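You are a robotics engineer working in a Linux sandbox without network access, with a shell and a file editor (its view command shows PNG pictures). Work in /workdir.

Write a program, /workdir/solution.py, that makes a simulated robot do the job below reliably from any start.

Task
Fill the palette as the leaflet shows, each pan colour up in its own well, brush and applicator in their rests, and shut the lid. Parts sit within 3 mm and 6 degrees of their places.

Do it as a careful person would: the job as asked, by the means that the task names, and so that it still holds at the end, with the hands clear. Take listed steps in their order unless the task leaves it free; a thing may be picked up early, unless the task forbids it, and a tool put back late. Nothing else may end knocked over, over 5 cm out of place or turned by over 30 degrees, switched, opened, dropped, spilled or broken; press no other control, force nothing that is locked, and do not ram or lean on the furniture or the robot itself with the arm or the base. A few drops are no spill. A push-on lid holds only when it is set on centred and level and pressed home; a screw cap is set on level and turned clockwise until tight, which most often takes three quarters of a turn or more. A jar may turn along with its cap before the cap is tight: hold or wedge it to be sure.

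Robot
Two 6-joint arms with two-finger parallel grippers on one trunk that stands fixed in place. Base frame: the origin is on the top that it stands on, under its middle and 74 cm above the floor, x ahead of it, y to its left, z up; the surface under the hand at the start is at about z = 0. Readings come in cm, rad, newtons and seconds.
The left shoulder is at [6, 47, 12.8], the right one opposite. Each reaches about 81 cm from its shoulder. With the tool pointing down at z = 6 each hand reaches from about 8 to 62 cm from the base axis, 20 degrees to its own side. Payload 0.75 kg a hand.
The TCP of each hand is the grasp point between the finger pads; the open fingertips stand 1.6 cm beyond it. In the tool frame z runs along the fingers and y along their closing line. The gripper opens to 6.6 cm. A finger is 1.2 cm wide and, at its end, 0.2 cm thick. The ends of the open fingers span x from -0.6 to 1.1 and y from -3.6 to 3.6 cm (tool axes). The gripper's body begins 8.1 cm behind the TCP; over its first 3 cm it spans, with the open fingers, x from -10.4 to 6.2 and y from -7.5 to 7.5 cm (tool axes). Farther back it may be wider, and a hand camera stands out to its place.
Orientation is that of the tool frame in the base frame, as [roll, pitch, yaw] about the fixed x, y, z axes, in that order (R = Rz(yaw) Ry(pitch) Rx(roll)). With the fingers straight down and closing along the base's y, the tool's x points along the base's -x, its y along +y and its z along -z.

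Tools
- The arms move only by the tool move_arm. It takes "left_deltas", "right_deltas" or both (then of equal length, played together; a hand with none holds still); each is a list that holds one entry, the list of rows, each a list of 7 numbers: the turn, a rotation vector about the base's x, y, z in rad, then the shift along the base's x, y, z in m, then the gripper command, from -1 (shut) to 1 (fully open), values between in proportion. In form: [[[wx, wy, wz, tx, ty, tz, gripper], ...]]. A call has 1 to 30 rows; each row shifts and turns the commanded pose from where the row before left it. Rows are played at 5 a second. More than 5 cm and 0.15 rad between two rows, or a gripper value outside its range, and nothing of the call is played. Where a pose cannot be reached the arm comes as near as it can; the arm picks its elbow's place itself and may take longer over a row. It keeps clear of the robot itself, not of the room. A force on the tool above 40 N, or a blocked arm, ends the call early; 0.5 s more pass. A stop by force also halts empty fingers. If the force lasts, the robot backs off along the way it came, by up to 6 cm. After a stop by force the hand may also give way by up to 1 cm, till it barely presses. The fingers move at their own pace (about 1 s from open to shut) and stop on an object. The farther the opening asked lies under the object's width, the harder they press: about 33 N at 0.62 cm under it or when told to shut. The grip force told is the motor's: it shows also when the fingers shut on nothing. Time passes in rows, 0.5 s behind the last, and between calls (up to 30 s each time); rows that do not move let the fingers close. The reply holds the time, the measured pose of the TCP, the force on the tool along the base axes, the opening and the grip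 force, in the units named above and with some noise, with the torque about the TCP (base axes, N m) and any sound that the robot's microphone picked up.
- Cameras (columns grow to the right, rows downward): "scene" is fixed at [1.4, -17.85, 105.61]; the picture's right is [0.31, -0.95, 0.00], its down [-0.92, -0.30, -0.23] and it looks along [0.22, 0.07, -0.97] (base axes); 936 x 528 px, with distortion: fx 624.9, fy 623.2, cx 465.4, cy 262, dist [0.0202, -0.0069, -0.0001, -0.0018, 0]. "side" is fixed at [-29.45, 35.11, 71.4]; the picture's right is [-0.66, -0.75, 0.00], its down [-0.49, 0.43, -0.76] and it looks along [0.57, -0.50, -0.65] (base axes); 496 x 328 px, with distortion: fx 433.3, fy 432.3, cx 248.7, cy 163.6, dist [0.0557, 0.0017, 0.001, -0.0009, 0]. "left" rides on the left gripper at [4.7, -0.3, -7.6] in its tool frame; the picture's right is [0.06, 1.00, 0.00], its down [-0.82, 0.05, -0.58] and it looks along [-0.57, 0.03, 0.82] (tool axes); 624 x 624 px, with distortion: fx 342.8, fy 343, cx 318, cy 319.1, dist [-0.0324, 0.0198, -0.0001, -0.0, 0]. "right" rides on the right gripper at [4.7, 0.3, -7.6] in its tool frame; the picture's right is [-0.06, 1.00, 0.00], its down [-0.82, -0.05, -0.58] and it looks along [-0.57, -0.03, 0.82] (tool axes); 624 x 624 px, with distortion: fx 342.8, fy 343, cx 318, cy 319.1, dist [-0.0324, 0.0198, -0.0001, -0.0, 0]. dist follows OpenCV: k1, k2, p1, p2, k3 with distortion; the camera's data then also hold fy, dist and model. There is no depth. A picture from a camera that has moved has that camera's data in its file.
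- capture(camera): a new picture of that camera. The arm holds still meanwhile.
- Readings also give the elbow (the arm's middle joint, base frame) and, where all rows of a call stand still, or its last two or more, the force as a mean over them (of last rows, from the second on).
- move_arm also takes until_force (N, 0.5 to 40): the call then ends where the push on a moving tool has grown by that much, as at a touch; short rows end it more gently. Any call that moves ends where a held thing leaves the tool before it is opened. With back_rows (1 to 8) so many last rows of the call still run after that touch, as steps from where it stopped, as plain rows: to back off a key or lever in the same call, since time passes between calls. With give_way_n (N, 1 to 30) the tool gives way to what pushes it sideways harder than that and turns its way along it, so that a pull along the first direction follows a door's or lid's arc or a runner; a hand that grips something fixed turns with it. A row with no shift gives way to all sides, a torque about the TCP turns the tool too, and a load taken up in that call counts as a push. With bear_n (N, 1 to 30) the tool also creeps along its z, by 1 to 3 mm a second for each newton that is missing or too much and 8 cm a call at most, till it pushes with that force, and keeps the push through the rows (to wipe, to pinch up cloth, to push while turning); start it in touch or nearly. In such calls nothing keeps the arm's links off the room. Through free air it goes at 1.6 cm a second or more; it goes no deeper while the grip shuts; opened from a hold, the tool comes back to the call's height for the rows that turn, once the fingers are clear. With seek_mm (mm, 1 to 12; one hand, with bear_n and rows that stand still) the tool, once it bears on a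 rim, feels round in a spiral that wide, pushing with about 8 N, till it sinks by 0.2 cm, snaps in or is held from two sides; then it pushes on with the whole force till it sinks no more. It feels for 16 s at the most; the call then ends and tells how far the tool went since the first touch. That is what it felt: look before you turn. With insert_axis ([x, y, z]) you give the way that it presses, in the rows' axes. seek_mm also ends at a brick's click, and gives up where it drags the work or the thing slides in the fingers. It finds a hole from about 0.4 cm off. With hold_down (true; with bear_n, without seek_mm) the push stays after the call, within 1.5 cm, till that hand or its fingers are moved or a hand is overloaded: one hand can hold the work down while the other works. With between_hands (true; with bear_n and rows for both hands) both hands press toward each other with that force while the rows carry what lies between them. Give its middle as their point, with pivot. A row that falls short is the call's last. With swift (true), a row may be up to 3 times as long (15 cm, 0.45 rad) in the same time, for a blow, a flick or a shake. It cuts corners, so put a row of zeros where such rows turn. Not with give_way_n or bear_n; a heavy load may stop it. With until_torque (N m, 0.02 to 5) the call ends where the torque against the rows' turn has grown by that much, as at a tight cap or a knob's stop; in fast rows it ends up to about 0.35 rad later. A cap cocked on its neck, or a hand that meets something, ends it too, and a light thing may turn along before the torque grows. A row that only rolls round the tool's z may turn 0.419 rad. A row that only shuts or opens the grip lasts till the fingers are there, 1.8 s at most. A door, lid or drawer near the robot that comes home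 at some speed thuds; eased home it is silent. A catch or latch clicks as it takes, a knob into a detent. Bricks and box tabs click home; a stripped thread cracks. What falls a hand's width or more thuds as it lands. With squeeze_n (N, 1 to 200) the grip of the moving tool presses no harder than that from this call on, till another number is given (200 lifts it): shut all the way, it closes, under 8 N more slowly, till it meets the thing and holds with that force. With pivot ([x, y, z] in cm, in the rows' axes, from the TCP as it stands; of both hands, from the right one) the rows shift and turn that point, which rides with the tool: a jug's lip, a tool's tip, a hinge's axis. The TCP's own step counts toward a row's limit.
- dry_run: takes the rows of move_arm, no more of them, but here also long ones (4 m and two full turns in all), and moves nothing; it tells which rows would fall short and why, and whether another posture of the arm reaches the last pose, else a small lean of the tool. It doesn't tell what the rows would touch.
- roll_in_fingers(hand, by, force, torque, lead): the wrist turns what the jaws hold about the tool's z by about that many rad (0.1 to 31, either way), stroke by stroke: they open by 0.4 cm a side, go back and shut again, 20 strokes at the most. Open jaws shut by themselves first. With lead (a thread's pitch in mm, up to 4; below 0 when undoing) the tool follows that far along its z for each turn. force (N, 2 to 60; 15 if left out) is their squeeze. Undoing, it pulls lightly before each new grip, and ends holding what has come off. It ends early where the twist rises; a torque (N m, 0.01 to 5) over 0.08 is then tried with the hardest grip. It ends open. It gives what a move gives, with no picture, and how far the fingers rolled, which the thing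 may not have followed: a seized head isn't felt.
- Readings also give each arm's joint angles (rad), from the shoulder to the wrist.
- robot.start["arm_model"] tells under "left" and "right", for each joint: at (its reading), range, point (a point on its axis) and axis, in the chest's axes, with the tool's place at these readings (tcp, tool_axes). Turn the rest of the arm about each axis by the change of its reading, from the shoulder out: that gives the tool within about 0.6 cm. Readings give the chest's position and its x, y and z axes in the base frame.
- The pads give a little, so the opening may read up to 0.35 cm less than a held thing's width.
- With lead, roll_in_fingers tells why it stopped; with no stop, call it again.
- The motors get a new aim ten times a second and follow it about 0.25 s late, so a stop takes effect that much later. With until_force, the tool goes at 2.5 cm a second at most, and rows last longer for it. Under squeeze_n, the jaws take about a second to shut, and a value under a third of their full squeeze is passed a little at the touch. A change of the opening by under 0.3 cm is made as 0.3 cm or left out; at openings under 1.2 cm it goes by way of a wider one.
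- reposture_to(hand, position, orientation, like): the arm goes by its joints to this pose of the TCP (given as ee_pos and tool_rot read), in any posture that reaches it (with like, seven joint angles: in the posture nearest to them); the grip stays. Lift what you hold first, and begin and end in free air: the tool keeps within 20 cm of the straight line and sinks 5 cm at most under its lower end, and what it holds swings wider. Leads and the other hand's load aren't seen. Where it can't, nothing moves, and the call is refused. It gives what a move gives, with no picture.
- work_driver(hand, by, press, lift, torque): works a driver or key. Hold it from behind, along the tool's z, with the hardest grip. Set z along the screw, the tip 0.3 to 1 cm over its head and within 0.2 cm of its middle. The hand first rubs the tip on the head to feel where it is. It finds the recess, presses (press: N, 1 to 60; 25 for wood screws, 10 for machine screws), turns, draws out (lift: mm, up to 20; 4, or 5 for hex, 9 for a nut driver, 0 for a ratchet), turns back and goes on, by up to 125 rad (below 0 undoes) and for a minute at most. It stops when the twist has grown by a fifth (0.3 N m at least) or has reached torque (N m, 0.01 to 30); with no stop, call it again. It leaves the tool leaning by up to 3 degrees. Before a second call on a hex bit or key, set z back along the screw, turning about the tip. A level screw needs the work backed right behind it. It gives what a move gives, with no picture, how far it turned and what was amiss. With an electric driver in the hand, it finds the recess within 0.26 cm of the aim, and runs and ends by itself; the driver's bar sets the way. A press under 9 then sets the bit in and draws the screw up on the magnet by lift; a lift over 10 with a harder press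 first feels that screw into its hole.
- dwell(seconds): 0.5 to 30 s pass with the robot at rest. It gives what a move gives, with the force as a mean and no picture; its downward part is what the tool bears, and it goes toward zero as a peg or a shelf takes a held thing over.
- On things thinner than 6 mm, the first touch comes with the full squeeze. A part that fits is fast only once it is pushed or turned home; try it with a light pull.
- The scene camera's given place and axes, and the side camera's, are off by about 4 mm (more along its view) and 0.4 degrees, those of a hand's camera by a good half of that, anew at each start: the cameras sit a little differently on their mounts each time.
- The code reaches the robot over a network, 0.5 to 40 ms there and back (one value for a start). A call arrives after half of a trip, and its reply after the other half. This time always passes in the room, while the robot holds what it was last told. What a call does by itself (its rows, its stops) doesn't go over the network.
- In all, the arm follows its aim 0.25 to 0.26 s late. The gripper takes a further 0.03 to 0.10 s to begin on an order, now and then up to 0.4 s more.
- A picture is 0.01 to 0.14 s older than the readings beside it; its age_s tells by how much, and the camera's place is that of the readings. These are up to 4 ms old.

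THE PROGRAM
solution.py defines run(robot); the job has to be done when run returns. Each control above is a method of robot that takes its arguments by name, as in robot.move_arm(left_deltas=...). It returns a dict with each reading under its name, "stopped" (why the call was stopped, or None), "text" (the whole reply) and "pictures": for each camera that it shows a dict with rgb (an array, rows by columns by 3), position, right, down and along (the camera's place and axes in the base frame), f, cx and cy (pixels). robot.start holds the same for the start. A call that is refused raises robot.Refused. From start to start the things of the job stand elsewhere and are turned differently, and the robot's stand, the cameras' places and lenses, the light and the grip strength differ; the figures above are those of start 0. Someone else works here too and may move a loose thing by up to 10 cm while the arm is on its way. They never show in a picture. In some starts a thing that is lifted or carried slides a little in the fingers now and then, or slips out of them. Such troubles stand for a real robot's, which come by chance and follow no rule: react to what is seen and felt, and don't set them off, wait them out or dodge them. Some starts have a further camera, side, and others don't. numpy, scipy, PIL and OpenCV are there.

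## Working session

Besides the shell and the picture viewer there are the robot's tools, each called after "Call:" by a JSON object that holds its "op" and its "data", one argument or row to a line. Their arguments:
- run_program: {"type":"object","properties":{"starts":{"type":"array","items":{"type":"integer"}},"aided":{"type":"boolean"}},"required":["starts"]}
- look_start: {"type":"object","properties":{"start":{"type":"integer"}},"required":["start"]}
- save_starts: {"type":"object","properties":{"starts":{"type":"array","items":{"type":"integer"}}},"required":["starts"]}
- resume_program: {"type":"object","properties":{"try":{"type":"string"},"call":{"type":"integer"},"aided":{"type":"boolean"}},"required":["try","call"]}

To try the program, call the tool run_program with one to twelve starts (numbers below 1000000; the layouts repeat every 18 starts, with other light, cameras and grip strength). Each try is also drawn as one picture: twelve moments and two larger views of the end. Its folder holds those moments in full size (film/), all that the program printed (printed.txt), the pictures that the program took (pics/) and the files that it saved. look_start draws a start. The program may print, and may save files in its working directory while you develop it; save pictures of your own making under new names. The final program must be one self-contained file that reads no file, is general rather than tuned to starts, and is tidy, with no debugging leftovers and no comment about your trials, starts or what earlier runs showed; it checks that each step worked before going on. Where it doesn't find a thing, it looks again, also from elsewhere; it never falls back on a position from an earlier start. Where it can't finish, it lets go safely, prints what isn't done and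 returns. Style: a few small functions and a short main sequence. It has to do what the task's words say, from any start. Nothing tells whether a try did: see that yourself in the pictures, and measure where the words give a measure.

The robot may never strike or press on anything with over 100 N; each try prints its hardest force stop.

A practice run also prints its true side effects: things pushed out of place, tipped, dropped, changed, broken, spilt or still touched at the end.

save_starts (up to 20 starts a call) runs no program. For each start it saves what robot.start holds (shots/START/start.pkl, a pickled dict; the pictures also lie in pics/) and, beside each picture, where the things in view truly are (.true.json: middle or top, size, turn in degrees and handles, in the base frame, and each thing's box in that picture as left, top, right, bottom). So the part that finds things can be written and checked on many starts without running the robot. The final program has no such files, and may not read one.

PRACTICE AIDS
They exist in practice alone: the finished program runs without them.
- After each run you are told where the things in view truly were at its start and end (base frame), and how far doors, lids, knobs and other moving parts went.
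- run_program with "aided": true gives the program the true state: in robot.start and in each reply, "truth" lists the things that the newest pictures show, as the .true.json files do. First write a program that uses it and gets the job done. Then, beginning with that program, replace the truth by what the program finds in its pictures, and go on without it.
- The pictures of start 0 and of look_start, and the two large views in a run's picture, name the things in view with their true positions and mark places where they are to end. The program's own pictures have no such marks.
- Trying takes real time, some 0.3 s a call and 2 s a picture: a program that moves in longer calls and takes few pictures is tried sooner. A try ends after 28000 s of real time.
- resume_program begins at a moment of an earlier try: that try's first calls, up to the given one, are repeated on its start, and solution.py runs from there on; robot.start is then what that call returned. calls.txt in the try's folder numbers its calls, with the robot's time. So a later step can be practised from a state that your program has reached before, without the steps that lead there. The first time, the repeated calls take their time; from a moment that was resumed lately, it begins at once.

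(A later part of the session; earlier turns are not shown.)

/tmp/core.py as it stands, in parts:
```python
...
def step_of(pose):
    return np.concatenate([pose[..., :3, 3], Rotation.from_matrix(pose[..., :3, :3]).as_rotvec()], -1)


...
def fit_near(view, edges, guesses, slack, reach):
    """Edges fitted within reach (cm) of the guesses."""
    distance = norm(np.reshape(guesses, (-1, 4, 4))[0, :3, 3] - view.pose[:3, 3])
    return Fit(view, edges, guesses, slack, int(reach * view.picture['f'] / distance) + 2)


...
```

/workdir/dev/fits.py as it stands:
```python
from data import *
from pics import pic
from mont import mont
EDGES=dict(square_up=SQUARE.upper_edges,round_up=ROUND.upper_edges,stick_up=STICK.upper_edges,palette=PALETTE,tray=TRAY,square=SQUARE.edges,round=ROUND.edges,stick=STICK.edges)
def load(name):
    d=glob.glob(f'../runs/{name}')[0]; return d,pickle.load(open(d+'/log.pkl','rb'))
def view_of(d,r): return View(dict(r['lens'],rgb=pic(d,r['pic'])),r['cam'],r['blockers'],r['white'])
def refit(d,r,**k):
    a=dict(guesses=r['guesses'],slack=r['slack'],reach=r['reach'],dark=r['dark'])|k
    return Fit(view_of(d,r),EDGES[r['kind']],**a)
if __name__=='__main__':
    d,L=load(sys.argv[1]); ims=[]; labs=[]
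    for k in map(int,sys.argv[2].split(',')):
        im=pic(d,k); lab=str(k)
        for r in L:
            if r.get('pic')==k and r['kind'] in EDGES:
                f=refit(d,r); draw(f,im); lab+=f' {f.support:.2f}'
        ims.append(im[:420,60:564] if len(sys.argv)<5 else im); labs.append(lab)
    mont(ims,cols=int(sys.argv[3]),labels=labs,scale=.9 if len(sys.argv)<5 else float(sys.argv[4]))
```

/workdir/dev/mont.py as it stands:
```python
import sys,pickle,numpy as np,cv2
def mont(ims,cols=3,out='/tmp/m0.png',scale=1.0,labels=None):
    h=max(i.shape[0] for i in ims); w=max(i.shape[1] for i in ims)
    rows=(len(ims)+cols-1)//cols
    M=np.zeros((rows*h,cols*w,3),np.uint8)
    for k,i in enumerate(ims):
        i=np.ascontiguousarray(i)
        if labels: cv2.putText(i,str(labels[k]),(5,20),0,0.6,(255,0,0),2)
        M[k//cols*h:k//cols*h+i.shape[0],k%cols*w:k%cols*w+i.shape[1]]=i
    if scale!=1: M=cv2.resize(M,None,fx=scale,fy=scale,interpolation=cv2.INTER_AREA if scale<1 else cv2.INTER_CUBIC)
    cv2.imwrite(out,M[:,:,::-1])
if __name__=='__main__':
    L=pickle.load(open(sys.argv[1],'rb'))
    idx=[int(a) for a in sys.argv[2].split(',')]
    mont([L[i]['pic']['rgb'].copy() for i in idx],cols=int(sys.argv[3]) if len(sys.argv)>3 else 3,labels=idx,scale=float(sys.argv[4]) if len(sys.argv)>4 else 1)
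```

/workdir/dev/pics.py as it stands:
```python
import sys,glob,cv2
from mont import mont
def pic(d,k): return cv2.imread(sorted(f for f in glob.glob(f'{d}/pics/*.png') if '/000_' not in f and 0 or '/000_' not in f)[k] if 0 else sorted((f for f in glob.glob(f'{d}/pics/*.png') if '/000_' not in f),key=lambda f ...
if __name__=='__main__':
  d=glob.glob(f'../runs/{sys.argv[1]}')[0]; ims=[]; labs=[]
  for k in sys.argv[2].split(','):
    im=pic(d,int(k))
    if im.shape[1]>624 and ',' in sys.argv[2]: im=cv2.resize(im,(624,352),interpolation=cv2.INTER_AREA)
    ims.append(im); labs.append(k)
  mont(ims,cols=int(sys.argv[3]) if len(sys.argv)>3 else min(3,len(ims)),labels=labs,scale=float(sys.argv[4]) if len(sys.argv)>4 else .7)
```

```bash
cd /workdir; cat src/g_bench.py src/h_plan.py src/i_move.py
```

```text
# ---------------------------------------------------------------- what is known of the table

CLUTTER_HEIGHT = 7


class Part:
    """pose is None while it is not known where the part lies; hint is where to look for it first.

    A part is askew when it may lean on something. Its home is given in the palette's frame.
    """

    def __init__(self, name):
        self.name, self.shape = name, SHAPES[name]
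        self.pose = self.hint = self.home = None
        self.seated, self.askew, self.setbacks = False, False, 0

    def lose(self, hint):
        self.pose, self.hint, self.seated = None, hint[:2, 3], False


class Bench:
    """The arms, the poses of the things on the table, and a map of the room that other clutter leaves."""

    def __init__(self, robot):
        self.robot, self.arms = robot, [Arm(robot, 'left'), Arm(robot, 'right')]
        self.parts = [Part(name) for name in TONES]
        self.palette = self.leaflet = self.room = self.scene = None
        self.lid_angle = LID_OPEN
        self.trays, self.cradles = [], []

    def lid(self):
        pose = self.palette @ HINGE @ turn(X, -self.lid_angle)
        return pose @ shift(0, -7.7, LID_DEPTH / 2), np.array([15.3, 7.8, LID_DEPTH / 2])

    def cards(self):
        return [] if self.leaflet is None else [(self.leaflet @ shift(0, -3.5, -3), np.array([21.5, 15.5, 3]))]

    def floor_at(self, pose):
        floors = [(self.palette, PALETTE_HALF, FLOOR + WALL)] + [(tray, TRAY_HALF, TRAY_FLOOR) for tray in self.trays]
        return max(height * (beyond((inv(floor) @ pose)[:2, 3], half[:2]) < 0) for floor, half, height in floors)

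    def move_palette(self, pose):
        self.palette = pose
        for part in self.parts:
            if part.seated:
                part.pose = pose @ part.home

    def tall_things(self, floor):
        """Boxes (pose, half size) round the table up to a height, the robot's pole and feet, the leaflet and the lid."""
        return [(shift(30, 0, floor - 5), (90, 120, 5)), (shift(1, 0, 0), (5, 5, 8)), (shift(-4, 0, 0), (8, 3, 60)),
                (shift(6, 47, 0), (9, 9, 7)), (shift(6, -47, 0), (9, 9, 7)), *self.cards(), self.lid()]

    def obstacles(self, without):
        things = self.tall_things(-0.3) + [(self.palette, PALETTE_HALF)]
        for tray in self.trays:
            for side in (-1, 1):
                things += [(tray @ shift(side * (TRAY_HALF[0] - 0.2), 0, 0), TRAY_HALF * (0, 1, 1) + (0.2, 0, 0)),
                           (tray @ shift(0, side * (TRAY_HALF[1] - 0.2), 0), TRAY_HALF * (1, 0, 1) + (0, 0.2, 0))]
        things += [(pose @ shift(side * 4.3, 0, -0.4), (1.8, 0.8, 0.7)) for pose in self.cradles for side in (-1, 1)]
        return things + [(part.pose, part.shape.half) for part in self.parts if part is not without and part.pose is not None]

    def room_at(self, points):
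        cells = np.clip(((points[..., :2] - MAP_CORNER) * MAP_SCALE).astype(int), 0, np.array(self.room.shape) - 1)
        return self.room[cells[..., 0], cells[..., 1]]


# ---------------------------------------------------------------- planning

TILTS = np.arange(-40, 51, 10) * DEG
RELAY_COST, PLAY, HOVER = 3.0, 0.9, 1.5


def skin(*spans):
    """Points about 2 cm apart on the surface of a box."""
    points = grid(*(np.linspace(low, high, int((high - low) / 2.2) + 2) for low, high in spans))
    return points[np.isclose(points[..., None], spans).any((1, 2))]


BODY = np.vstack([skin((-3, 3), (-7.5, 7.5), (-10, -8.1)), skin((-3, 3), (-3, 3), (-22, -12)),
                  skin((-11, -5), (-2.1, 2.1), (-13.5, -9.6)), skin((4.2, 6.2), (-1, 1), (-9.4, -7.3))])
LIMB = grid([0], [0], np.arange(9, 31, 3))


def tightness(bench, arm, q, gap, obstacles, loose=False):
    """How near the arm and its load come to things: 1 where just a margin is left. Loose fingers get a wide one."""
    fingers = np.vstack([finger(gap, side, back, 0.13 * (back > 3))[0]
                         for side in (-1, 1) for back in (0, 0.7, 1.5, 3, 4.5, 6.5)])
    load = apply(arm.hold, skin(*np.outer(arm.part.shape.half, (-1, 1)))) if loose and arm.part else np.zeros((0, 3))
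    hand = np.vstack([fingers, BODY, load])
    upper, fore, tool = arm.links(q)
    points = np.concatenate([apply(tool, hand), apply(fore, LIMB), apply(upper, LIMB[2:])], -2)
    limbs = np.arange(points.shape[-2]) >= len(hand)
    margin = np.full(len(limbs), 1.2)
    if not loose:
        margin[:len(fingers)] = 0.15 + 0.13 * (TIP - fingers[:, 2])

    def strain(distance):
        return (margin / np.maximum(distance - 4 * limbs, 0.01)).max(-1) ** 2
    total = strain(np.maximum(bench.room_at(points), points[..., 2] - CLUTTER_HEIGHT))
    x, y, z = np.moveaxis(points, -1, 0).astype(np.float32)
    for pose, half in obstacles:
        (cx, cy, cz), (dx, dy, dz), reach = pose[:3, 3], np.abs(pose[:3, :3]) @ half, np.float32(4 + 4 * limbs)
        near = (z < cz + dz + reach) & (np.abs(x - cx) < dx + reach) & (np.abs(y - cy) < dy + reach)
        if near.any():
            distance = np.full(near.shape, 99.)
            distance[near] = beyond(apply(inv(pose), points[near]), half)
            total += strain(distance)
    return total


def joint_room(q):
    return np.minimum(q - LOWEST, HIGHEST - q).min(-1)


def effort(bench, arm, paths, gap, obstacles, loose=False, limit=1.6):
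    """The cost of each path of tool poses (..., waypoint, 4, 4): infinite if out of reach or too tight."""
    q = arm.joints(paths)
    room = joint_room(q).min(-1)
    cost = np.full(room.shape, np.inf)
    tight = tightness(bench, arm, q[room > 0], gap, obstacles, loose).max(-1)
    cost[room > 0] = np.where(tight < limit, 3 * tight, np.inf)
    return cost + np.exp(-10 * np.maximum(room, 0))


def grasps(shape):
    """The tool's pose in a part's frame for each of the tilts, with the fingertips' lowest corner at the same depth."""
    tips = shift(0.3 * np.tan(TILTS), 0, 0.5 * np.abs(np.sin(TILTS)) - shape.tip_depth)
    return tips @ turn(Y, np.pi - TILTS) @ shift(-TIP_X, 0, -TIP)


def approach(tool):
    """The way to a grasp: along the tool to just above it, then straight down."""
    near = shift(0, 0, HOVER) @ tool
    return np.stack([near @ shift(0, 0, -6), near @ shift(0, 0, -3), near, tool], -3)


def handling(bench, part, poses):
    """The cost, for each arm, pose and tilt, of taking or leaving the part; after setbacks, tighter ways count too."""
    awkward = (TILTS / (25 * DEG)) ** 2 * np.where(TILTS > 0, 1, 0.7)
    paths, limit = approach(poses[..., None, :, :] @ grasps(part.shape)), 1.6 * min(1 + part.setbacks, 4)
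    return awkward + np.array([effort(bench, arm, paths, part.shape.width + PLAY, bench.obstacles(part), limit=limit)
                               for arm in bench.arms])


def tilt_of(hold):
    return np.arctan2(hold[2, 0], -hold[2, 2])


def taking(bench, part):
    """The cost, for each arm, start and tilt, of getting hold of a part; only its present hold, if it is in a hand."""
    for who, arm in enumerate(bench.arms):
        if arm.part is part:
            costs = np.full((2, 1, len(TILTS)), np.inf)
            costs[who, 0, np.abs(TILTS - tilt_of(arm.hold)).argmin()] = 0
            return costs
    return handling(bench, part, part.pose @ part.shape.starts) + 8 * np.abs(part.shape.twists)[:, None]


def free_spots(bench, part, arms):
    """Poses (spot, heading) on the bare table near these arms, and which of them have room for the part."""
    spots = grid(np.arange(8, 52, 2.), np.arange(-50, 31, 2.), [part.shape.half[2]])
    poses = shift(*spots.T)[:, None] @ turn(Z, np.arange(12) * 30 * DEG)
    rim = apply(poses, grid(np.linspace(-1, 1, 5), [-1, 1], [0]) * part.shape.half)
    room = bench.room_at(rim)
    for pose, half in bench.obstacles(part)[1:] + [(tray, TRAY_HALF) for tray in bench.trays]:
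        room = np.minimum(room, beyond(apply(inv(pose), rim), half))
    free = room.min(-1) > 1.8
    stretch = sum((norm(spots[:, :2] - arm.base[:2, 3], axis=1) - 35) ** 2 for arm in arms)
    nearest = np.argsort(np.where(free.any(1), stretch, np.inf))[:60:2]
    return poses[nearest], free[nearest]


class Move:
    """The cheapest next move for a part: arm, start, grasp and goal, its cost, and whether the goal is its home.

    Where no arm can bring it home in one go, it is left on the table where an arm can take it on from.
    start is a turn in the part's frame; the goal is in the palette's frame if it is the home.
    """

    def __init__(self, bench, part):
        shape, homes, take = part.shape, part.home @ part.shape.turns, taking(bench, part)
        give = handling(bench, part, bench.palette @ homes)
        direct = take.min(1) + give.min(1)
        who, tilt = np.unravel_index(direct.argmin(), direct.shape)
        self.cost, self.goal, self.home = direct.min(), homes[give[who, :, tilt].argmin()], True
        if self.cost > RELAY_COST + take.min() + give.min() + 1:
            poses, free = free_spots(bench, part, [bench.arms[costs.min((1, 2)).argmin()] for costs in (take, give)])
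            stop = np.where(free[..., None], handling(bench, part, poses), np.inf)
            onward = (stop + give.min(1)[:, None, None]).min((0, 3))
            period = 12 // min(12, len(shape.turns))
            onward = np.tile(onward.reshape(len(poses), -1, period).min(1), 12 // period)
            relay = RELAY_COST + take.min(1)[:, None, None] + stop + onward[..., None]
            if relay.min() < self.cost:
                who, spot, heading, tilt = np.unravel_index(relay.argmin(), relay.shape)
                self.cost, self.goal, self.home = relay.min(), poses[spot, heading], False
        self.arm, self.start = bench.arms[who], shape.starts[take[who, :, tilt].argmin()]
        self.tilt, self.grasp = TILTS[tilt], grasps(shape)[tilt]


# ---------------------------------------------------------------- moving and looking

def travel(bench, arm, goal):
    """Brings an arm through free air to joint angles, over or round what is in the way; the other one waits aside."""
    for other in bench.arms:
        if other is not arm and goal is not arm.aside and np.abs(other.q - other.aside).max() > 0.15:
            travel(bench, other, other.aside)
    obstacles = bench.tall_things(3)

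    def strain(*path):
        return tightness(bench, arm, densify(np.array(path), 0.04), max(arm.gap, arm.opening), obstacles, True)

    def exits(q):
        backed = arm.joints(arm.tool(q) @ shift(0, 0, [-5, -10]))
        vias = [q + rise * RAISE for rise in (0, 0.12, 0.25, 0.4, 0.6)] + [*backed, *(backed + 0.25 * RAISE)]
        vias = [via for via in vias if joint_room(via) >= min(0, joint_room(q))]
        return [(via, 2 * norm(via - q) + 20 * (strain(q, via).max() - strain(q, q).max())) for via in vias]
    start, best = arm.q, (np.inf, None)
    for cost, out, back in sorted(((a + b, out, back) for out, a in exits(start) for back, b in exits(goal)),
                                  key=lambda way: way[0]):
        if cost < best[0]:
            best = min(best, (cost + 6 * strain(out, back).max(), [out, back, goal]), key=lambda way: way[0])
    if strain(start, *best[1]).max() > 3 + 2 * max(strain(start, start).max(), strain(goal, goal).max()):
        raise Setback(f'no free way was found for the {arm.side} arm')
    arm.follow(best[1])


def look_at(bench, points, arms, height, seen=()):
    """Takes an arm's camera to where it sees the points clear of the lid, away from the postures already used."""
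    leans = np.concatenate([turn(Z, way) @ turn(Y, [15 * DEG, 30 * DEG]) @ turn(Z, -way) for way in np.arange(8) * 45 * DEG])
    leans = np.concatenate([[np.eye(4)], leans])[:, None]
    tools = shift(*np.mean(points, 0)) @ leans @ turn(Z, np.arange(12) * 30 * DEG) @ shift(-2, 0, height) @ DOWN
    tools = tools.reshape(-1, 4, 4)
    lid, half = bench.lid()
    costs = []
    for arm in arms:
        eyes = (tools @ arm.mount)[:, None, None, :3, 3]
        rays = points[:, None] + np.linspace(0.03, 1, 30)[:, None] * (eyes - points[:, None])
        hidden = (beyond(apply(inv(lid), rays), half) < 0.8).any(-1).mean(-1)
        q = arm.joints(tools)
        costs.append(effort(bench, arm, tools[:, None], FULL_GAP, bench.tall_things(3), True) + 8 * hidden
                     + 10 * (1 + tools[:, 2, 2]) + 0.2 * norm(q - arm.q, axis=1)
                     + sum(4 * np.exp(-norm(tools[:, :3, :3] - before[:3, :3], axis=(1, 2)) ** 2) for before in seen))
    who, best = np.unravel_index(np.argmin(costs), np.shape(costs))
    if not np.isfinite(costs[who][best]):
        raise Setback('no arm can look there')
    arm = arms[who]
    if not arm.part:
        arm.opening = FULL_GAP
    travel(bench, arm, arm.joints(tools[best]))
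    return arm, arm.look()


def survey(bench):
    """Takes both arms aside and finds the palette, its lid, the trays and the clutter in the scene camera."""
    for arm in bench.arms:
        if arm.command is None:
            arm.regain()
        if bench.room is None:
            arm.follow([arm.q + 0.1 * RAISE, arm.aside])
        elif np.abs(arm.q - arm.aside).max() > 0.15:
            travel(bench, arm, arm.aside)
    picture = bench.robot.capture(camera='scene')['pictures']['scene']
    view = bench.scene = View(picture, camera_pose(picture))
    view.white = white_of(view)
    score, palette = spot_palette(view)
    if score < 0.08:
        raise Setback('the palette was not seen')
    if bench.palette is None or not close(palette, bench.palette, 2.5, 5 * DEG):
        bench.move_palette(palette)
    angle = lid_angle_in(view, palette)
    if abs(angle - bench.lid_angle) > 7 * DEG:
        bench.lid_angle = angle
    chart(bench)


def chart(bench):
    solids = [(bench.palette, PALETTE_HALF), bench.lid(), *bench.cards()]
    trays, bench.room = map_table(bench.scene, bench.palette, [corners_of(pose, half + 1.5) for pose, half in solids])
    bench.trays = [next((old for old in bench.trays if norm((old - tray)[:2, 3]) < 2.5), tray) for tray in trays]


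def close(pose, other, distance, angle):
    step = step_of(inv(other) @ pose)
    return norm(step[:3]) < distance and norm(step[3:]) < angle


def fit_palette(bench, view, rough, blockers=()):
    """The palette's pose in a view; a rough search also tries it turned, and a well further each way."""
    blockers = [corners_of(part.pose, part.shape.half + 0.05) for part in bench.parts if part.seated] + list(blockers)
    slack = [2, 2, 1, 0.07, 0.07, 0.07] if rough else [0.5, 0.5, 0.08, 0.003, 0.003, 0.03]

    def fit_from(guesses, reach):
        return Fit(view, PALETTE, guesses, slack, int(reach * view.picture['f'] / view.pose[2, 3]), True, blockers)
    middle = bench.palette
    guesses = [np.eye(4), *turn(Z, np.array([-6, -3, 3, 6]) * DEG), *shift([-4.6, 4.6, 0, 0], [0, 0, -4.75, 4.75], 0)]
    best = fit_from(middle @ guesses, 0.7 + 0.09 * view.pose[2, 3]) if rough else fit_from(middle, 0.8)
    if best.support > 0.4:
        middle = middle @ flattened(inv(middle) @ best.pose)
    for offset in shift(*grid([0, -0.3, 0.3], [0, -0.3, 0.3], [0]).T):
        if best.support < 0.8:
            fit = fit_from(middle @ offset, 0.6)
            best = fit if fit.count > 1.06 * best.count else best
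    if best.support < 0.6 or best.count < 40:
        raise Setback('the palette was not where it was expected')
    return best.pose


def wells_of(bench):
    return apply(bench.palette, np.c_[SQUARE_WELLS + ROUND_WELLS + RESTS, np.full(14, FLOOR + WALL)])


def find_mount(arm, view):
    """Corrects the camera's place on the hand by the outline of the open fingers."""
    edges = np.vstack([edges_of(finger(arm.gap, side, 3.1), spacing=0.1) for side in (-1, 1)])
    depths = np.arange(-0.45, 0.61, 0.15)
    fit = Fit(View(view.picture, arm.told_mount), edges[edges[:, 0, 2] > TIP - 3], shift(-0.42 * depths, 0, depths),
              [0.2, 0.2, 0.2, 0.004, 0.004, 0.004], 20, True)
    return fit.support, inv(fit.pose) @ arm.told_mount


def calibrate(bench):
    """Finds each arm's joint offsets, camera mount and white from views of the palette in several postures."""
    sightings = []
    for who, arm in enumerate(bench.arms):
        views, mounts = [], []
        for height in (24, 18, 22):
            _, view = look_at(bench, wells_of(bench), [arm], height, [view.pose @ inv(arm.mount) for view in views])
            sightings.append((who, arm.joints(arm.read), inv(view.pose) @ fit_palette(bench, view, True)))
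            views.append(view)
            mounts.append(find_mount(arm, view))
        arm.mount = max(mounts, key=lambda mount: mount[0])[1]
        arm.white = np.median([white_of(view) for view in views], 0)

    def palette_at(unknowns):
        return shift(*unknowns[12:14], 0) @ turn(Z, unknowns[14])

    def errors(unknowns):
        offsets = unknowns[:12].reshape(2, 6)
        misses = [step_of(inv(palette_at(unknowns)) @ bench.arms[who].tool(q + offsets[who]) @ bench.arms[who].mount @ seen)
                  for who, q, seen in sightings]
        return np.r_[np.ravel(misses / np.array([0.1, 0.1, 0.1, 0.005, 0.005, 0.005])),
                     np.ravel(offsets / (np.array([0.4, 0.4, 0.5, 2, 2, 2]) * DEG))]
    fit = least_squares(errors, np.r_[np.zeros(12), bench.palette[:2, 3], yaw_of(bench.palette)], loss='soft_l1', f_scale=2)
    if np.abs(fit.fun).max() > 12:
        raise Setback('the views of the palette disagree')
    for arm, offset in zip(bench.arms, fit.x[:12].reshape(2, 6)):
        arm.offset = offset
    bench.move_palette(palette_at(fit.x))


def study_leaflet(bench):
    """Looks ahead with the right hand's camera, from one place after another, until the leaflet is read."""
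    arm = bench.arms[1]
    for x, y, z, heading, rise in ((27, -17, 42, 3, 45), (22, -17, 36, 5, 55), (25, -22, 42, 20, 45),
                                   (25, -24, 42, -8, 45), (22, -30, 38, 35, 50)):
        travel(bench, arm, arm.joints(shift(x, y, z) @ turn(Z, heading * DEG) @ turn(Y, -rise * DEG) @ DOWN))
        view = arm.look()
        leaflet = find_leaflet(view)
        homes = leaflet is not None and read_leaflet(view, leaflet)
        if homes:
            bench.leaflet = leaflet
            for part in bench.parts:
                part.home = homes[part.name]
            return chart(bench)
    raise Setback('the leaflet could not be read')


def find_parts(bench, view):
    """Looks in a hand's view for all parts whose place is unknown, and corrects the trays that it shows."""
    for index, tray in enumerate(bench.trays):
        fit = Fit(view, TRAY, tray @ turn(Z, np.array([0, -2, 2]) * DEG), [1, 1, 0.1, 0.003, 0.003, 0.05], 25)
        if fit.support > 0.75 and fit.count > 90 and norm((view.pose - tray)[:2, 3]) < 22:
            bench.trays[index] = fit.pose
    near = (bench.room > 0) & (map_distance(view.pose @ shift(0, -8, 25), (0, 0)) < 20)
    untaken = near.copy()
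    for part in bench.parts:
        if part.pose is not None:
            untaken &= map_distance(part.pose, part.shape.half) > 0.3
    for part in bench.parts:
        if part.pose is None and all(arm.part is not part for arm in bench.arms):
            part.pose = find_part(bench, view, part, untaken if part.hint is None else near)


def find_part(bench, view, part, allowed):
    """The part's pose in a view, or None. One that has been disturbed may also lie askew."""
    yaws = {SQUARE: np.arange(0, 90, 10), ROUND: np.zeros(1), STICK: np.arange(-6, 7, 3)}[part.shape] * DEG
    for spot in spots_of(view, part, allowed, [corners_of(*card) for card in bench.cards()]):
        floor = bench.floor_at(spot)
        cradled = part.shape is STICK and floor == TRAY_FLOOR and (
            part.hint is None or any(norm((spot - cradle)[:2, 3]) < 1.2 for cradle in bench.cradles))
        guesses = spot @ shift(0, 0, floor + (part.shape.seat if cradled else part.shape.half[2])) @ turn(Z, yaws)
        for part.askew in [True] if floor > FLOOR else [False] + [True] * (part.hint is not None):
            fit = fit_lying(view, part, guesses, 1.0)
            if fit.support > 0.75 and shows_colour(fit, part):
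                bench.cradles += [fit.pose] if cradled and part.hint is None else []
                return fit.pose


def search(bench, part):
    """Looks for a part: where it was last, where the scene shows its colour, on the trays, then all over the table."""
    cards = [corners_of(*card) for card in bench.cards()]
    places = [] if part.hint is None else [part.hint]
    spots = [spot[:2, 3] for spot in spots_of(bench.scene, part, bench.room > 0, cards)]
    places += spots[:1] + [tray[:2, 3] for tray in bench.trays] + spots[1:]
    places += [place for place in grid([15., 30, 43], np.arange(-52., 30, 16)) if bench.room_at(place) > 0]
    seen = []
    for place in places:
        with suppress(Setback):
            arm, view = look_at(bench, np.array([[*place, 1]]), bench.arms, 20, seen[-1:])
            seen.append(arm.tool())
            find_parts(bench, view)
        if part.pose is not None:
            return
    raise Setback(f'the {part.name} was not found')
```

```bash
cd /workdir; cat src/z_debug.py; cat dev/sum.py; cat dev/build; cat dev/pd; ls dev
```

```text
# ================================================================ development only
import pickle, time, traceback
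np.set_printoptions(precision=2, suppress=True, linewidth=200)
LOG, NOTE, STATE = [], open('note.txt', 'w'), dict(calls=0, truth=None, pic=-1)


def say(*a):
    print(f"p{STATE['pic']} {STATE.get('t', 0):5.0f}s", *a, file=NOTE, flush=True)


class Spy:
    def __init__(self, robot):
        self._r = robot

    def __getattr__(self, name):
        f = getattr(self._r, name)
        if name not in ('move_arm', 'capture', 'reposture_to', 'dwell'):
            return f

        def call(*a, **k):
            r = f(*a, **k)
            STATE['calls'] += 1
            if r.get('time_s', 0) > 2400 or STATE['calls'] > 1500:
                raise RuntimeError('time guard')
            STATE['t'] = r.get('time_s', STATE.get('t', 0))
            if name == 'capture':
                STATE['truth'] = r.get('truth')
                STATE['pic'] += 1
            if r.get('stopped') or r.get('heard'):
                say('   !!', name, r.get('stopped'), r.get('heard'))
            return r
        return call


def true_near(name, pose):
    best = None
    for t in STATE['truth'] or []:
        if name in t['name'] and 'lid' not in t['name']:
            d = norm(np.array(t['centre']) - pose[:3, 3])
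            if best is None or d < best[0]:
                best = d, t


def rel_truth(part, pose, bench):
    kind = {SQUARE: 'square', ROUND: 'round'}.get(part.shape, part.name)
    t, p = true_near(kind, pose), true_near('palette', bench.palette)
    if not t or not p or part.home is None:
        return f'mine {(inv(bench.palette @ part.home) @ pose)[:3, 3]}'
    P = shift(*p['centre'][:2], 0) @ turn(Z, p['yaw'] * DEG)
    true = (inv(P @ shift(0, .13, .1) @ part.home) @ shift(*t["centre"]))[:3, 3]
    mine = (inv(bench.palette @ part.home) @ pose)[:3, 3]
    return f"mine {mine} true {true} tilt {t['tilt']} yaw {(t['yaw'] - p['yaw'] + 45) % 90 - 45:.0f}"


def wrap(name, after):
    f = globals()[name]

    def g(*a, **k):
        try:
            r = f(*a, **k)
        except Setback as e:
            say('  ', name, 'SETBACK', e)
            raise
        after(r, *a, **k)
        return r
    globals()[name] = g


_Fit = Fit.__init__
def _fit(self, view, edges, guesses, slack, reach, dark=False, blockers=()):
    _Fit(self, view, edges, guesses, slack, reach, dark, blockers)
    kind = {id(PALETTE): 'palette', id(TRAY): 'tray', id(SQUARE.edges): 'square', id(ROUND.edges): 'round', id(STICK.edges): 'stick', id(SQUARE.upper_edges): 'square_up', id(ROUND.upper_edges): 'round_up', id(STICK.upper_edges): 'stick_up'}.get(id(edges), 'finger')
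    LOG.append(dict(kind=kind, pic=STATE['pic'], lens={k: v for k, v in view.picture.items() if k != 'rgb'}, cam=view.pose, white=view.white,
                    guesses=guesses, slack=slack, reach=reach, dark=dark, blockers=view.blockers + list(blockers), truth=STATE['truth'],
                    pose=getattr(self, 'pose', None), support=self.support, count=self.count, part=STATE.get('part'), palette=STATE['bench'].palette))
    STATE['fit'] = self
Fit.__init__ = _fit

_follow = Arm.follow
def _fol(self, path, pace=1.0, **k):
    q0 = self.q
    _follow(self, path, pace, **k)
    LOG.append(dict(kind='move', side=self.side, q0=q0, path=np.array(path), q=self.q, command=self.command,
                    offset=self.offset, pace=pace, call=STATE['calls'], force=self.reply[self.side + '_wrist_force']))
    if pace < 0.19:
        say('      reach err', (self.tool() - self.tool(path[-1]))[:3, 3], 'F', self.reply[self.side + '_wrist_force'])
Arm.follow = _fol

_Move = Move.__init__
def _mv(self, bench, part):
    t = time.time(); _Move(self, bench, part); STATE['part'] = part.name
    say('MOVE', part.name, self.arm.side, f'tilt {np.degrees(np.arcsin(self.grasp[0, 2])):.0f} cost {self.cost:.1f}', 'home' if self.home else self.goal[:2, 3], f'{time.time() - t:.1f}s')
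Move.__init__ = _mv

_Bench = Bench.__init__
def _b(self, robot):
    _Bench(self, robot); STATE['bench'] = self
Bench.__init__ = _b

def _sup():
    return f"sup {STATE['fit'].support:.2f}/{STATE['fit'].count}"

def _err(part):
    t = true_near({SQUARE: 'square', ROUND: 'round'}.get(part.shape, part.name), part.pose)
    return part.pose[:3, 3] - t['centre'] if t else ''

wrap('survey', lambda r, b: say('survey palette', b.palette[:2, 3], round(yaw_of(b.palette) / DEG), 'lid', round(b.lid_angle / DEG)))
wrap('calibrate', lambda r, b: say('calibrated', [np.degrees(a.offset) for a in b.arms], b.palette[:2, 3], round(yaw_of(b.palette) / DEG, 1), (true_near('palette', b.palette) or {}).get('centre')))
wrap('find_leaflet', lambda r, v: say('leaflet', r is not None and (r[:3, 3], np.degrees(np.arccos(r[2, 2])).round())))
wrap('find_parts', lambda r, b, v: say('found', [p.name for p in b.parts if p.pose is not None and not p.seated]))
wrap('sight_part', lambda r, a, p, reach: say('   sight', _sup(), _err(p)))
wrap('sight_load', lambda r, a, v: say('   load', _sup(), a.hold[:3, 3], f'pitch {np.degrees(np.arctan2(a.hold[2, 0], -a.hold[2, 2])):.1f} gap {a.gap}'))
def _pal(r, b, v, rough, blockers=()):
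    held = [a for a in b.arms if a.part]
    old = b.palette; b.palette = r
    say('   palette', _sup(), step_of(inv(old) @ r) * [1, 1, 1, 57, 57, 57], *[rel_truth(a.part, a.tool() @ a.hold, b) for a in held])
    b.palette = old
wrap('fit_palette', _pal)
wrap('check_seat', lambda r, b, v, p: say('   SEAT', p.name, _sup(), p.seated, rel_truth(p, STATE['fit'].pose, b) if STATE['fit'].count else ''))
wrap('check_filling', lambda r, b: say('filling ok'))
_trace = Arm.trace
def _tr(self, tools):
    _trace(self, tools); say('      stirred', (self.tool() - tools[-1])[:3, 3] - (0, 0, .3), 'F', self.reply[self.side + '_wrist_force'])
Arm.trace = _tr
wrap('push_lid', lambda r, b, a: say('lid pushed', round(a / DEG), r))
for _n in ('pick', 'put', 'search', 'travel'):
    wrap(_n, lambda *a: None)

_run = run
def run(robot):
    t = time.time()
    try:
        _run(Spy(robot))
    except Exception:
        say(traceback.format_exc()); print(traceback.format_exc()[-400:])
    finally:
        say('end', f'real {time.time() - t:.0f}s')
        pickle.dump(LOG, open('log.pkl', 'wb'))
import sys,re
for r in sys.argv[1:]:
    print('==',r); line=''
    for l in open(f'/workdir/runs/{r}/note.txt'):
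        l=l.rstrip(); w=l.split()
        if 'MOVE' in l: print(line); line=f"{w[0]} {w[3]} {w[4][0]}{w[6]} c{w[8]}"+(' relay' if w[9]!='home' else '')
        elif 'stirred' in l: line+=' z'+l.split(']')[0].split()[-1].lstrip('[')
        elif 'SEAT' in l: line+=f" |{w[0]} {w[5]} {w[6][0]} "+re.sub(r'\s+',' ',l.split(w[6])[1]).replace(' mine','').replace('[ ','[')
        elif 'SETBACK' in l and w[2] in('pick','put','search','survey','push_lid','calibrate','check_filling'): line+=' !'+l.split('SETBACK')[1][:42]
        elif any(k in l for k in('lid pushed','filling ok',' end ','!!','Error')): line+=f' <{" ".join(w[2:])[:70]}>'
    print(line)
#!/bin/bash
cd /workdir; cat src/[a-y]_*.py > solution.py; [ "$1" = final ] || cat src/z_debug.py >> solution.py
python -c "import ast;ast.parse(open('solution.py').read())"; wc -l solution.py
#!/bin/bash
cd /workdir/dev; OMP_NUM_THREADS=1 OPENBLAS_NUM_THREADS=1 PYTHONPATH=/workdir/dev:$PYTHONPATH python "$@"
ba.pkl
ba.py
base.py
build
cal.pkl
cam.py
col.py
data.py
fing.py
fits.py
grip.py
kin.py
lag.py
lag2.py
lay18.py
loc.py
m2.py
m3.py
m4.py
m5.py
m6.py
m7.py
mont.py
names.py
pd
pics.py
puts.py
r1.py
r2.py
sum.py
t1.py
t10.py
t11.py
t12.py
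t13.py
t14.py
t15.py
t2.py
t3.py
t4.py
t5.py
t6.py
t7.py
t8.py
t9.py
tt.py
```

```bash
cd /workdir; cat dev/t10.py; cat dev/m7.py; grep -h " end " runs/02[012]_*/note.txt; ls runs | tail -12; python dev/sum.py 022_start5
```

```text
from fits import *
class B: pass
for run in sys.argv[1:]:
    d,L=load(run); ins=[]
    for r in L:
        if r['kind']!='seat': continue
        v=view_of(d,r); part=Part(r['part']); b=B(); b.parts=[]; b.palette=r['palette']
        try: P=fit_palette(b,v,False,[corners_of(r['palette']@r['goal'],part.shape.half+.3)])
        except Setback: P=r['palette']
        home=P@r['goal']; cap=part.shape.edges[part.shape.edges[:,0,2]>.2]
        k=v.picture['f']/norm((home-v.pose)[:3,3])
        a=Fit(v,cap,home,[.04,.04,.05,.01,.01,.015],int(.1*k))
        f=Fit(v,cap,home,[.3,.3,.05,.01,.01,.05],int(.8*k))
        s=lambda f:np.r_[f.support,f.hits.mean(),(inv(home)@f.pose)[:3,3],yaw_of(inv(home)@f.pose)/DEG]
        if r['ok']: ins.append((r['part'],np.r_[s(a)[:2],s(f)]))
        else: print(r['pic'],r['part'],'OUT',r['true'],r['tilt'],s(a)[:2],s(f))
    for n in dict.fromkeys(i[0] for i in ins):
        A=np.array([i[1] for i in ins if i[0]==n]); print(n,len(A),'min',A.min(0),'max',A.max(0))
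from data import *
np.set_printoptions(precision=2,suppress=True,linewidth=220)
class A(Arm):
    def __init__(s,side): s.side=side; s.base=shift(6,47 if side=='left' else -47,12.8)
R=[]
for run in sys.argv[1:]:
    for l in pickle.load(open(f'../runs/{run}/log.pkl','rb')):
        if l['kind']=='move' and l['offset'].any() and l['pace']>.13:
            p=np.vstack([l['q0'],l['path']]); 
            if np.abs(p[-1]-p[-2]).max()<1e-4 or np.abs(l['force']).max()>6: continue
            a=A(l['side']); R.append((run+l['side'],a,p[-1],l['q']-p[-1],l['pace'],p[-1]-p[-2],(a.tool(p[-1])-a.tool(p[-2]))[2,3],l['command']-(l['q']-l['offset'])))
for gain in (0,.15,.3,.5):
    out={}; bias={}
    for g,a,q,e,pace,d,dz,_ in R:
        b=bias.get(g,np.zeros(6)); err=(a.tool(q+e-b)-a.tool(q))[:3,3]
        out.setdefault('pick' if pace==.15 else 'down' if dz<-.5 and pace==.4 else 'other',[]).append(err); bias[g]=b+gain*(e-b)
    print(gain,{k:(len(v),np.mean(v,0)[2].round(2),np.sqrt(np.mean(np.square(v),0))) for k,v in out.items()})
g=np.array([r[0] for r in R]); q,d,lag=(np.array([r[i] for r in R]) for i in (2,5,7)); lag=lag*1e3; pace=np.array([r[4] for r in R])
up,fore,hand=np.sin(q[:,1]),np.sin(q[:,1]+q[:,2]),np.sin(q[:,1]+q[:,2]+q[:,4]); one=0*up+1; D=np.sign(d)
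for j in (0,1,2,4):
    ok=np.abs(d[:,j])>.008
    F={1:dict(one=one,up=up,fore=fore,D=D[:,1],Dup=D[:,1]*up),2:dict(one=one,fore=fore,hand=hand,D=D[:,2]),4:dict(one=one,hand=hand,D=D[:,4])}.get(j,dict(one=one,D=D[:,j]))
    M=np.array(list(F.values())).T[ok]; x=np.linalg.lstsq(M,lag[ok,j],rcond=None)[0]; res=lag[ok,j]-M@x
    print(j,ok.sum(),dict(zip(F,x.round(1).tolist())),'res %.1f'%res.std(),np.array([[res[(g[ok]==k)&(D[ok,j]==s)].mean() for s in(-1,1)] for k in np.unique(g)]).ravel().round(0),'pace',np.array([(res*D[ok,j])[pace[ok]==p].mean() for p in (.15,.2,.4,1) if (pace[ok]==p).any()]))
p33   272s end real 391s
p55   416s end real 506s
p137  1066s end real 1790s
p120   991s end real 1331s
p150  1196s end real 1680s
p101   751s end real 965s
017_start7
018_start0
018_start2
019_start2
019_start4
020_start2
020_start7
021_start2
021_start3
022_start3
022_start4
022_start5
== 022_start5

p12 cream r-20 c3.5 ! the cream was no longer where it had been
p16 cream r-10 c2.2 z0. |p21 0.97/28 T  [0. 0. 0.01] true [0. -0.03 -0. ] tilt 0 yaw 0
p21 gold r-20 c3.4 z-0.1 |p26 1.00/36 T  [-0.02 -0.03 -0.02] true [0.01 -0.07 -0. ] tilt 0 yaw 0
p26 brown r-10 c7.3
p29 brown r0 c2.4 z-0.12 |p32 1.00/29 T  [0.04 0.03 -0.01] true [0.1 0.01 -0. ] tilt 0 yaw 0
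p32 green l0 c6.0 relay
p35 green r-10 c2.1 z-0.07 |p40 1.00/29 T  [-0.01 0.02 0.01] true [0.01 -0.06 -0. ] tilt 0 yaw 0
p40 blue l0 c5.8 relay
p43 blue r-10 c2.1 z-0.06 |p48 1.00/29 T  [0.04 0.06 -0. ] true [-0.02 0.1 -0. ] tilt 0 yaw 0
p48 black r-20 c3.6 z-0.02 |p53 0.67/24 T  [0.04 -0.1 0.03] true [0. -0.08 -0. ] tilt 0 yaw 0
p53 red l0 c5.2 relay
p56 red r0 c1.5 z-0.06 |p61 1.00/38 T  [0.01 0.04 -0.01] true [0.1 -0.05 -0. ] tilt 0 yaw 0
p61 teal l-30 c5.1 z0.19 z0.5 z0.84 |p68 0.92/33 T  [0.09 -0.01 0.03] true [0.2 -0.07 0.3 ] tilt 12 yaw -1
p68 grey r0 c2.0 z-0.09 |p73 0.97/36 T  [0.07 0.05 -0.06] true [0.02 -0.15 -0. ] tilt 0 yaw 0
p73 pink r-10 c2.3 z0.03 |p78 1.00/44 T  [-0.08 -0.04 0.1 ] true [-0.05 -0.17 -0. ] tilt 0 yaw -15
p78 orange l-20 c2.8 z0.13 |p83 1.00/56 T  [-0.02 -0.08 -0.06] true [-0.04 -0.22 -0. ] tilt 0 yaw 4
p83 purple r40 c10.9 z0.11 |p88 0.76/31 T  [-0.09 0. 0.02] true [0.12 -0.07 -0. ] tilt 0 yaw 0
p88 brush r0 c2.4 z0.08 |p93 0.83/84 T  [-0.01 -0.02 -0.06] true [0.08 -0.12 -0.05] tilt 9 yaw 0
p93 applicator r-20 c4.5 z0.05 |p98 0.83/90 T  [0.08 0.04 0.03] true [0.14 -0.14 0.05] tilt 16 yaw 0 <filling ok> <lid pushed 0 3.353666596743505> <end real 965s>
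```

```bash
cd /workdir; cat dev/fits.py; tail -30 runs/022_start5/note.txt; ls runs/022_start5 runs/022_start5/pics | head -20
```

```text
from data import *
from pics import pic
from mont import mont
EDGES=dict(square_up=SQUARE.upper_edges,round_up=ROUND.upper_edges,stick_up=STICK.upper_edges,palette=PALETTE,tray=TRAY,square=SQUARE.edges,round=ROUND.edges,stick=STICK.edges)
def load(name):
    d=glob.glob(f'../runs/{name}')[0]; return d,pickle.load(open(d+'/log.pkl','rb'))
def view_of(d,r): return View(dict(r['lens'],rgb=pic(d,r['pic'])),r['cam'],r['blockers'],r['white'])
def refit(d,r,**k):
    a=dict(guesses=r['guesses'],slack=r['slack'],reach=r['reach'],dark=r['dark'])|k
    return Fit(view_of(d,r),EDGES[r['kind']],**a)
if __name__=='__main__':
    d,L=load(sys.argv[1]); ims=[]; labs=[]
    for k in map(int,sys.argv[2].split(',')):
        im=pic(d,k); lab=str(k)
        for r in L:
            if r.get('pic')==k and r['kind'] in EDGES:
                f=refit(d,r); draw(f,im); lab+=f' {f.support:.2f}'
        ims.append(im[:420,60:564] if len(sys.argv)<5 else im); labs.append(lab)
    mont(ims,cols=int(sys.argv[3]),labels=labs,scale=.9 if len(sys.argv)<5 else float(sys.argv[4]))
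p88   645s    SEAT purple sup 0.76/31 True mine [-0.09  0.    0.02] true [ 0.12 -0.07 -0.  ] tilt 0 yaw 0
p88   646s MOVE brush right tilt 0 cost 2.4 home 0.0s
p89   656s    sight sup 0.82/89 [ 0.2  -0.06 -0.14]
p90   658s    sight sup 0.81/82 [ 0.22 -0.05 -0.12]
p90   661s       reach err [-0.15 -0.25  0.21] F [0.5, -0.1, 3.2]
p91   674s    load sup 0.91/86 [ 0.56 -0.02  1.34] pitch -0.4 gap 0.78
p91   674s    palette sup 0.90/133 [-0.19  0.05  0.01  1.04  0.88  0.29] mine [-0.02  0.49  7.63] true [0.1  0.29 7.75] tilt 16 yaw -1
p92   676s    load sup 0.50/50 [ 0.56 -0.02  1.33] pitch -0.3 gap 0.78
p92   676s    palette sup 0.77/114 [ 0.13  0.01  0.07 -0.15 -0.36  0.02] mine [-0.03  0.27  1.73] true [0.12 0.19 1.85] tilt 16 yaw 0
p92   685s       stirred [0.02 0.   0.08] F [1.5, 2.2, 2.0]
p93   688s    palette sup 0.86/146 [-0.   -0.01  0.03 -0.04 -0.32 -0.04]
p93   688s    SEAT brush sup 0.83/84 True mine [-0.01 -0.02 -0.06] true [ 0.08 -0.12 -0.05] tilt 9 yaw 0
p93   690s MOVE applicator right tilt -20 cost 4.5 home 0.0s
p94   699s    sight sup 0.83/90 [-0.01 -0.1   0.  ]
p95   701s    sight sup 0.75/82 [-0.05 -0.12  0.06]
p95   703s       reach err [-0.22 -0.41 -0.14] F [-3.9, -8.5, 0.2]
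p96   710s    load sup 0.88/89 [ 0.67 -0.01  1.42] pitch -19.8 gap 0.78
p96   710s    palette sup 0.95/118 [-0.09 -0.24 -0.11 -0.49 -0.14 -0.25] mine [-1.95  0.17  7.22] true [-1.92 -0.03  7.25] tilt 18 yaw 0
p97   712s    load sup 0.88/90 [ 0.66 -0.01  1.43] pitch -19.8 gap 0.78
p97   712s    palette sup 0.83/75 [ 0.03  0.06  0.01 -0.01  0.05  0.04] mine [-0.07  0.16  1.58] true [-0.09  0.02  1.55] tilt 17 yaw 0
p97   720s       stirred [-0.12  0.01  0.05] F [-0.6, 1.4, 1.2]
p98   723s    palette sup 0.91/104 [-0.01  0.01 -0.01  0.03  0.07  0.02]
p98   723s    SEAT applicator sup 0.83/90 True mine [0.08 0.04 0.03] true [ 0.14 -0.14  0.05] tilt 16 yaw 0
p99   727s    palette sup 0.99/408 [ 0.09  0.01  0.04  0.32 -0.47  0.2 ]
p100   732s    palette sup 0.99/334 [ 0.07 -0.17 -0.03 -1.27 -0.26  0.1 ]
p100   732s filling ok
p100   745s       reach err [ 0.01 -0.24  0.15] F [1.8, 0.8, 3.0]
p100   747s lid pushed 0 3.353666596743505
p101   751s survey palette [ 27.26 -18.82] 170 lid 0
p101   751s end real 965s
runs/022_start5:
calls.txt
film
film.png
log.pkl
note.txt
pics
printed.txt
solution.py

runs/022_start5/pics:
000_left.json
000_left.png
000_right.json
000_right.png
000_scene.json
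000_scene.png
000_side.json
000_side.png
006_scene.json
```

```bash
cd /workdir; cat > dev/t16.py <<'E'
from fits import *
for run in sys.argv[1:]:
    d,L=load(run); print('==',run)
    rs=[r for r in L if r['kind'].endswith('_up') and r['slack'][0]==0.1]
    for r in rs:
        v=view_of(d,r); g=r['guesses']; e=EDGES[r['kind']]
        f=fit_near(v,e,g,[.3,.3,.02,.01,.01,.05],.5)
        f2=fit_near(v,e,g,[.15,.15,.3,.15,.15,.03],.5)
        w=inv(r['palette'])@g
        if f.count and f2.count:
            print(r['pic'],r['kind'][:5],w[:2,3],'eye',(inv(g)@v.pose)[:3,3].round(0),'old %.2f'%r['support'],'| %.2f'%f.support,(inv(g)@f.pose)[:2,3],'| %.2f'%f2.support,step_of(inv(g)@f2.pose)*[1,1,1,57,57,57])
        else: print(r['pic'],'none')
E
dev/pd t16.py 022_start5 022_start3 022_start4; dev/pd fits.py 022_start5 99,100 2 1.2
```

```text
== 022_start5
99 squar [-12.    4.4] eye [18. -2. 27.] old 1.00 | 1.00 [0.06 0.04] | 1.00 [ 0.02  0.04 -0.05 -0.3   0.68 -0.16]
99 squar [-7.4  4.4] eye [13. -2. 27.] old 1.00 | 1.00 [0.09 0.01] | 1.00 [ 0.04  0.02 -0.09 -0.77  0.18 -0.18]
99 squar [-2.8  4.4] eye [ 9. -2. 27.] old 0.95 | 0.95 [-0.01  0.27] | 1.00 [ 0.04  0.22  0.13 -1.95  2.03  0.41]
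99 squar [1.8 4.4] eye [ 4. -2. 27.] old 1.00 | 0.95 [-0.17 -0.03] | 1.00 [-0.13 -0.03  0.09  0.94 -2.16 -0.41]
99 squar [6.4 4.4] eye [-1. -2. 27.] old 1.00 | 1.00 [ 0.03 -0.04] | 1.00 [ 0.03 -0.02 -0.11  0.63 -0.15 -0.11]
99 squar [-12.    -0.35] eye [18.  3. 27.] old 0.95 | 0.95 [ 0.03 -0.21] | 0.95 [ 0.04 -0.19  0.02  0.62  0.14 -0.12]
99 squar [-7.4  -0.35] eye [13.  3. 27.] old 0.95 | 0.95 [ 0.07 -0.22] | 0.95 [ 0.07 -0.2  -0.    1.06 -0.03 -0.44]
99 squar [-2.8  -0.35] eye [ 9.  3. 27.] old 1.00 | 1.00 [ 0.01 -0.02] | 1.00 [ 0.01 -0.03 -0.01 -1.05  0.33 -0.05]
99 squar [ 1.8  -0.35] eye [ 4.  3. 27.] old 0.95 | 0.95 [ 0.02 -0.23] | 0.90 [ 0.03 -0.04 -0.    1.98 -2.39 -0.48]
99 squar [ 6.4  -0.35] eye [-1.  3. 27.] old 1.00 | 1.00 [ 0.02 -0.23] | 1.00 [ 0.03 -0.21  0.01  3.53 -0.71 -0.14]
99 none
99 none
99 stick [-7.05 -5.03] eye [13.  7. 27.] old 0.96 | 0.98 [ 0.05 -0.04] | 0.97 [ 0.   -0.06 -0.09  2.57  0.94 -0.08]
99 stick [ 6.95 -5.03] eye [-1.  7. 27.] old 0.98 | 0.97 [0.07 0.04] | 1.00 [ 0.07  0.02 -0.02  5.12  0.86 -0.14]
100 round [11.7   4.55] eye [-1.  4. 28.] old 1.00 | 1.00 [ 0.01 -0.09] | 1.00 [ 0.01 -0.07  0.04  1.34  0.42 -0.02]
100 round [11.7 -0.7] eye [-1.  9. 28.] old 1.00 | 1.00 [ 0.01 -0.09] | 1.00 [ 0.03 -0.07  0.07 -0.24 -2.83  0.02]
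== 022_start3
118 squar [-12.    4.4] eye [10.  3. 28.] old 1.00 | 1.00 [ 0.03 -0.02] | 1.00 [ 0.02 -0.02 -0.03 -0.16  0.36 -0.06]
118 squar [-7.4  4.4] eye [ 5.  3. 28.] old 1.00 | 1.00 [0.06 0.04] | 1.00 [ 0.03  0.01 -0.12 -0.95 -0.48  0.09]
118 squar [-2.8  4.4] eye [ 1.  3. 28.] old 1.00 | 1.00 [-0.  -0.2] | 1.00 [ 0.01 -0.15  0.09  3.26  1.93 -0.32]
118 squar [1.8 4.4] eye [-4.  3. 28.] old 0.95 | 0.95 [ 0.03 -0.19] | 0.95 [ 0.   -0.14  0.15  2.33 -0.3  -0.08]
118 squar [6.4 4.4] eye [-8.  3. 28.] old 1.00 | 1.00 [ 0.02 -0.01] | 1.00 [ 0.01  0.    0.04  0.12 -0.1   0.13]
118 squar [-12.    -0.35] eye [10.  8. 28.] old 1.00 | 1.00 [ 0.   -0.08] | 1.00 [ 0.02 -0.07  0.03 -0.68 -0.17 -0.05]
118 squar [-7.4  -0.35] eye [ 5.  8. 28.] old 1.00 | 1.00 [-0.16 -0.1 ] | 1.00 [-0.1  -0.03  0.21  0.05 -0.57  0.25]
118 squar [-2.8  -0.35] eye [ 1.  8. 28.] old 0.97 | 0.97 [ 0.03 -0.09] | 1.00 [ 0.04 -0.09 -0.01  1.05 -1.08 -0.04]
118 squar [ 1.8  -0.35] eye [-4.  8. 28.] old 1.00 | 0.95 [-0.01 -0.08] | 1.00 [-0.02 -0.06  0.05 -0.12 -0.51  0.31]
118 squar [ 6.4  -0.35] eye [-8.  8. 28.] old 0.90 | 0.90 [ 0.07 -0.12] | 0.90 [ 0.02 -0.07  0.13  0.95 -0.03 -0.01]
118 round [11.7   4.55] eye [-14.   3.  28.] old 1.00 | 1.00 [ 0.   -0.07] | 1.00 [ 0.02 -0.07 -0.03  0.28  0.39 -0.04]
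118 round [11.7 -0.7] eye [-14.   8.  28.] old 1.00 | 1.00 [-0.03 -0.08] | 1.00 [-0.03 -0.07 -0.    0.8  -0.02  0.01]
118 stick [-7.05 -5.03] eye [ 5. 12. 27.] old 0.83 | 0.85 [-0.05  0.  ] | 0.82 [-0.05  0.01  0.02  0.7   0.46 -0.01]
118 stick [ 6.95 -5.03] eye [-9. 12. 27.] old 0.97 | 0.95 [0.1  0.04] | 0.94 [ 0.08  0.06  0.07  0.16  0.79 -0.38]
119 round [11.7 -0.7] eye [-5. -4. 28.] old 1.00 | 1.00 [0.13 0.02] | 1.00 [0.02 0.01 0.24 9.57 1.66 0.  ]
== 022_start4
148 squar [-12.    4.4] eye [18. -6. 27.] old 1.00 | 1.00 [ 0.13 -0.03] | 0.95 [-0.05 -0.07  0.18 -1.33 10.66  0.43]
148 squar [-7.4  4.4] eye [13. -6. 27.] old 1.00 | 1.00 [ 0.09 -0.04] | 1.00 [ 0.03 -0.01 -0.13 -1.37 -0.11 -0.16]
148 squar [-2.8  4.4] eye [ 8. -6. 27.] old 1.00 | 1.00 [-0.02  0.16] | 1.00 [ 0.03  0.11  0.14 -1.77  0.15  0.1 ]
148 squar [1.8 4.4] eye [ 4. -6. 27.] old 0.95 | 0.95 [-0.17  0.15] | 0.95 [-0.11  0.09  0.24 -0.79 -1.   -0.25]
148 squar [6.4 4.4] eye [-1. -6. 27.] old 0.97 | 0.97 [-0.05 -0.01] | 1.00 [-0.09 -0.1   0.38  1.27 -1.6  -0.03]
148 squar [-12.    -0.35] eye [18. -1. 27.] old 0.69 | 0.69 [0.1  0.26] | 1.00 [ 0.07  0.24 -0.06 -2.54 -0.38  0.45]
148 squar [-7.4  -0.35] eye [13. -1. 27.] old 1.00 | 1.00 [0.08 0.01] | 1.00 [ 0.04  0.01 -0.08 -0.74  0.05 -0.33]
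148 squar [-2.8  -0.35] eye [ 8. -1. 27.] old 1.00 | 1.00 [-0.05  0.04] | 1.00 [-0.02  0.03  0.05 -1.09 -0.79 -0.14]
148 squar [ 1.8  -0.35] eye [ 4. -1. 27.] old 1.00 | 1.00 [-0.19 -0.01] | 1.00 [-0.15 -0.03  0.13  0.22 -2.42 -0.3 ]
148 squar [ 6.4  -0.35] eye [-1. -1. 27.] old 1.00 | 1.00 [-0.05  0.01] | 1.00 [-0.03  0.01  0.   -0.64 -1.81  0.02]
148 round [11.7   4.55] eye [-6. -6. 27.] old 1.00 | 1.00 [-0.02 -0.03] | 1.00 [-0.02 -0.01 -0.05  0.59  1.64  0.  ]
148 none
148 stick [-7.05 -5.03] eye [13.  4. 26.] old 0.98 | 1.00 [-0.08  0.01] | 0.98 [-0.02  0.03  0.14 -0.7  -0.39 -0.07]
148 stick [ 6.95 -5.03] eye [-1.  4. 26.] old 1.00 | 1.00 [ 0.13 -0.02] | 0.98 [ 0.14 -0.02  0.   -1.03  2.62 -0.22]
149 round [11.7 -0.7] eye [-2. -5. 27.] old 0.92 | 0.97 [ 0.01 -0.04] | 0.94 [ 0.02 -0.02 -0.05 -1.02  0.27  0.  ]
```

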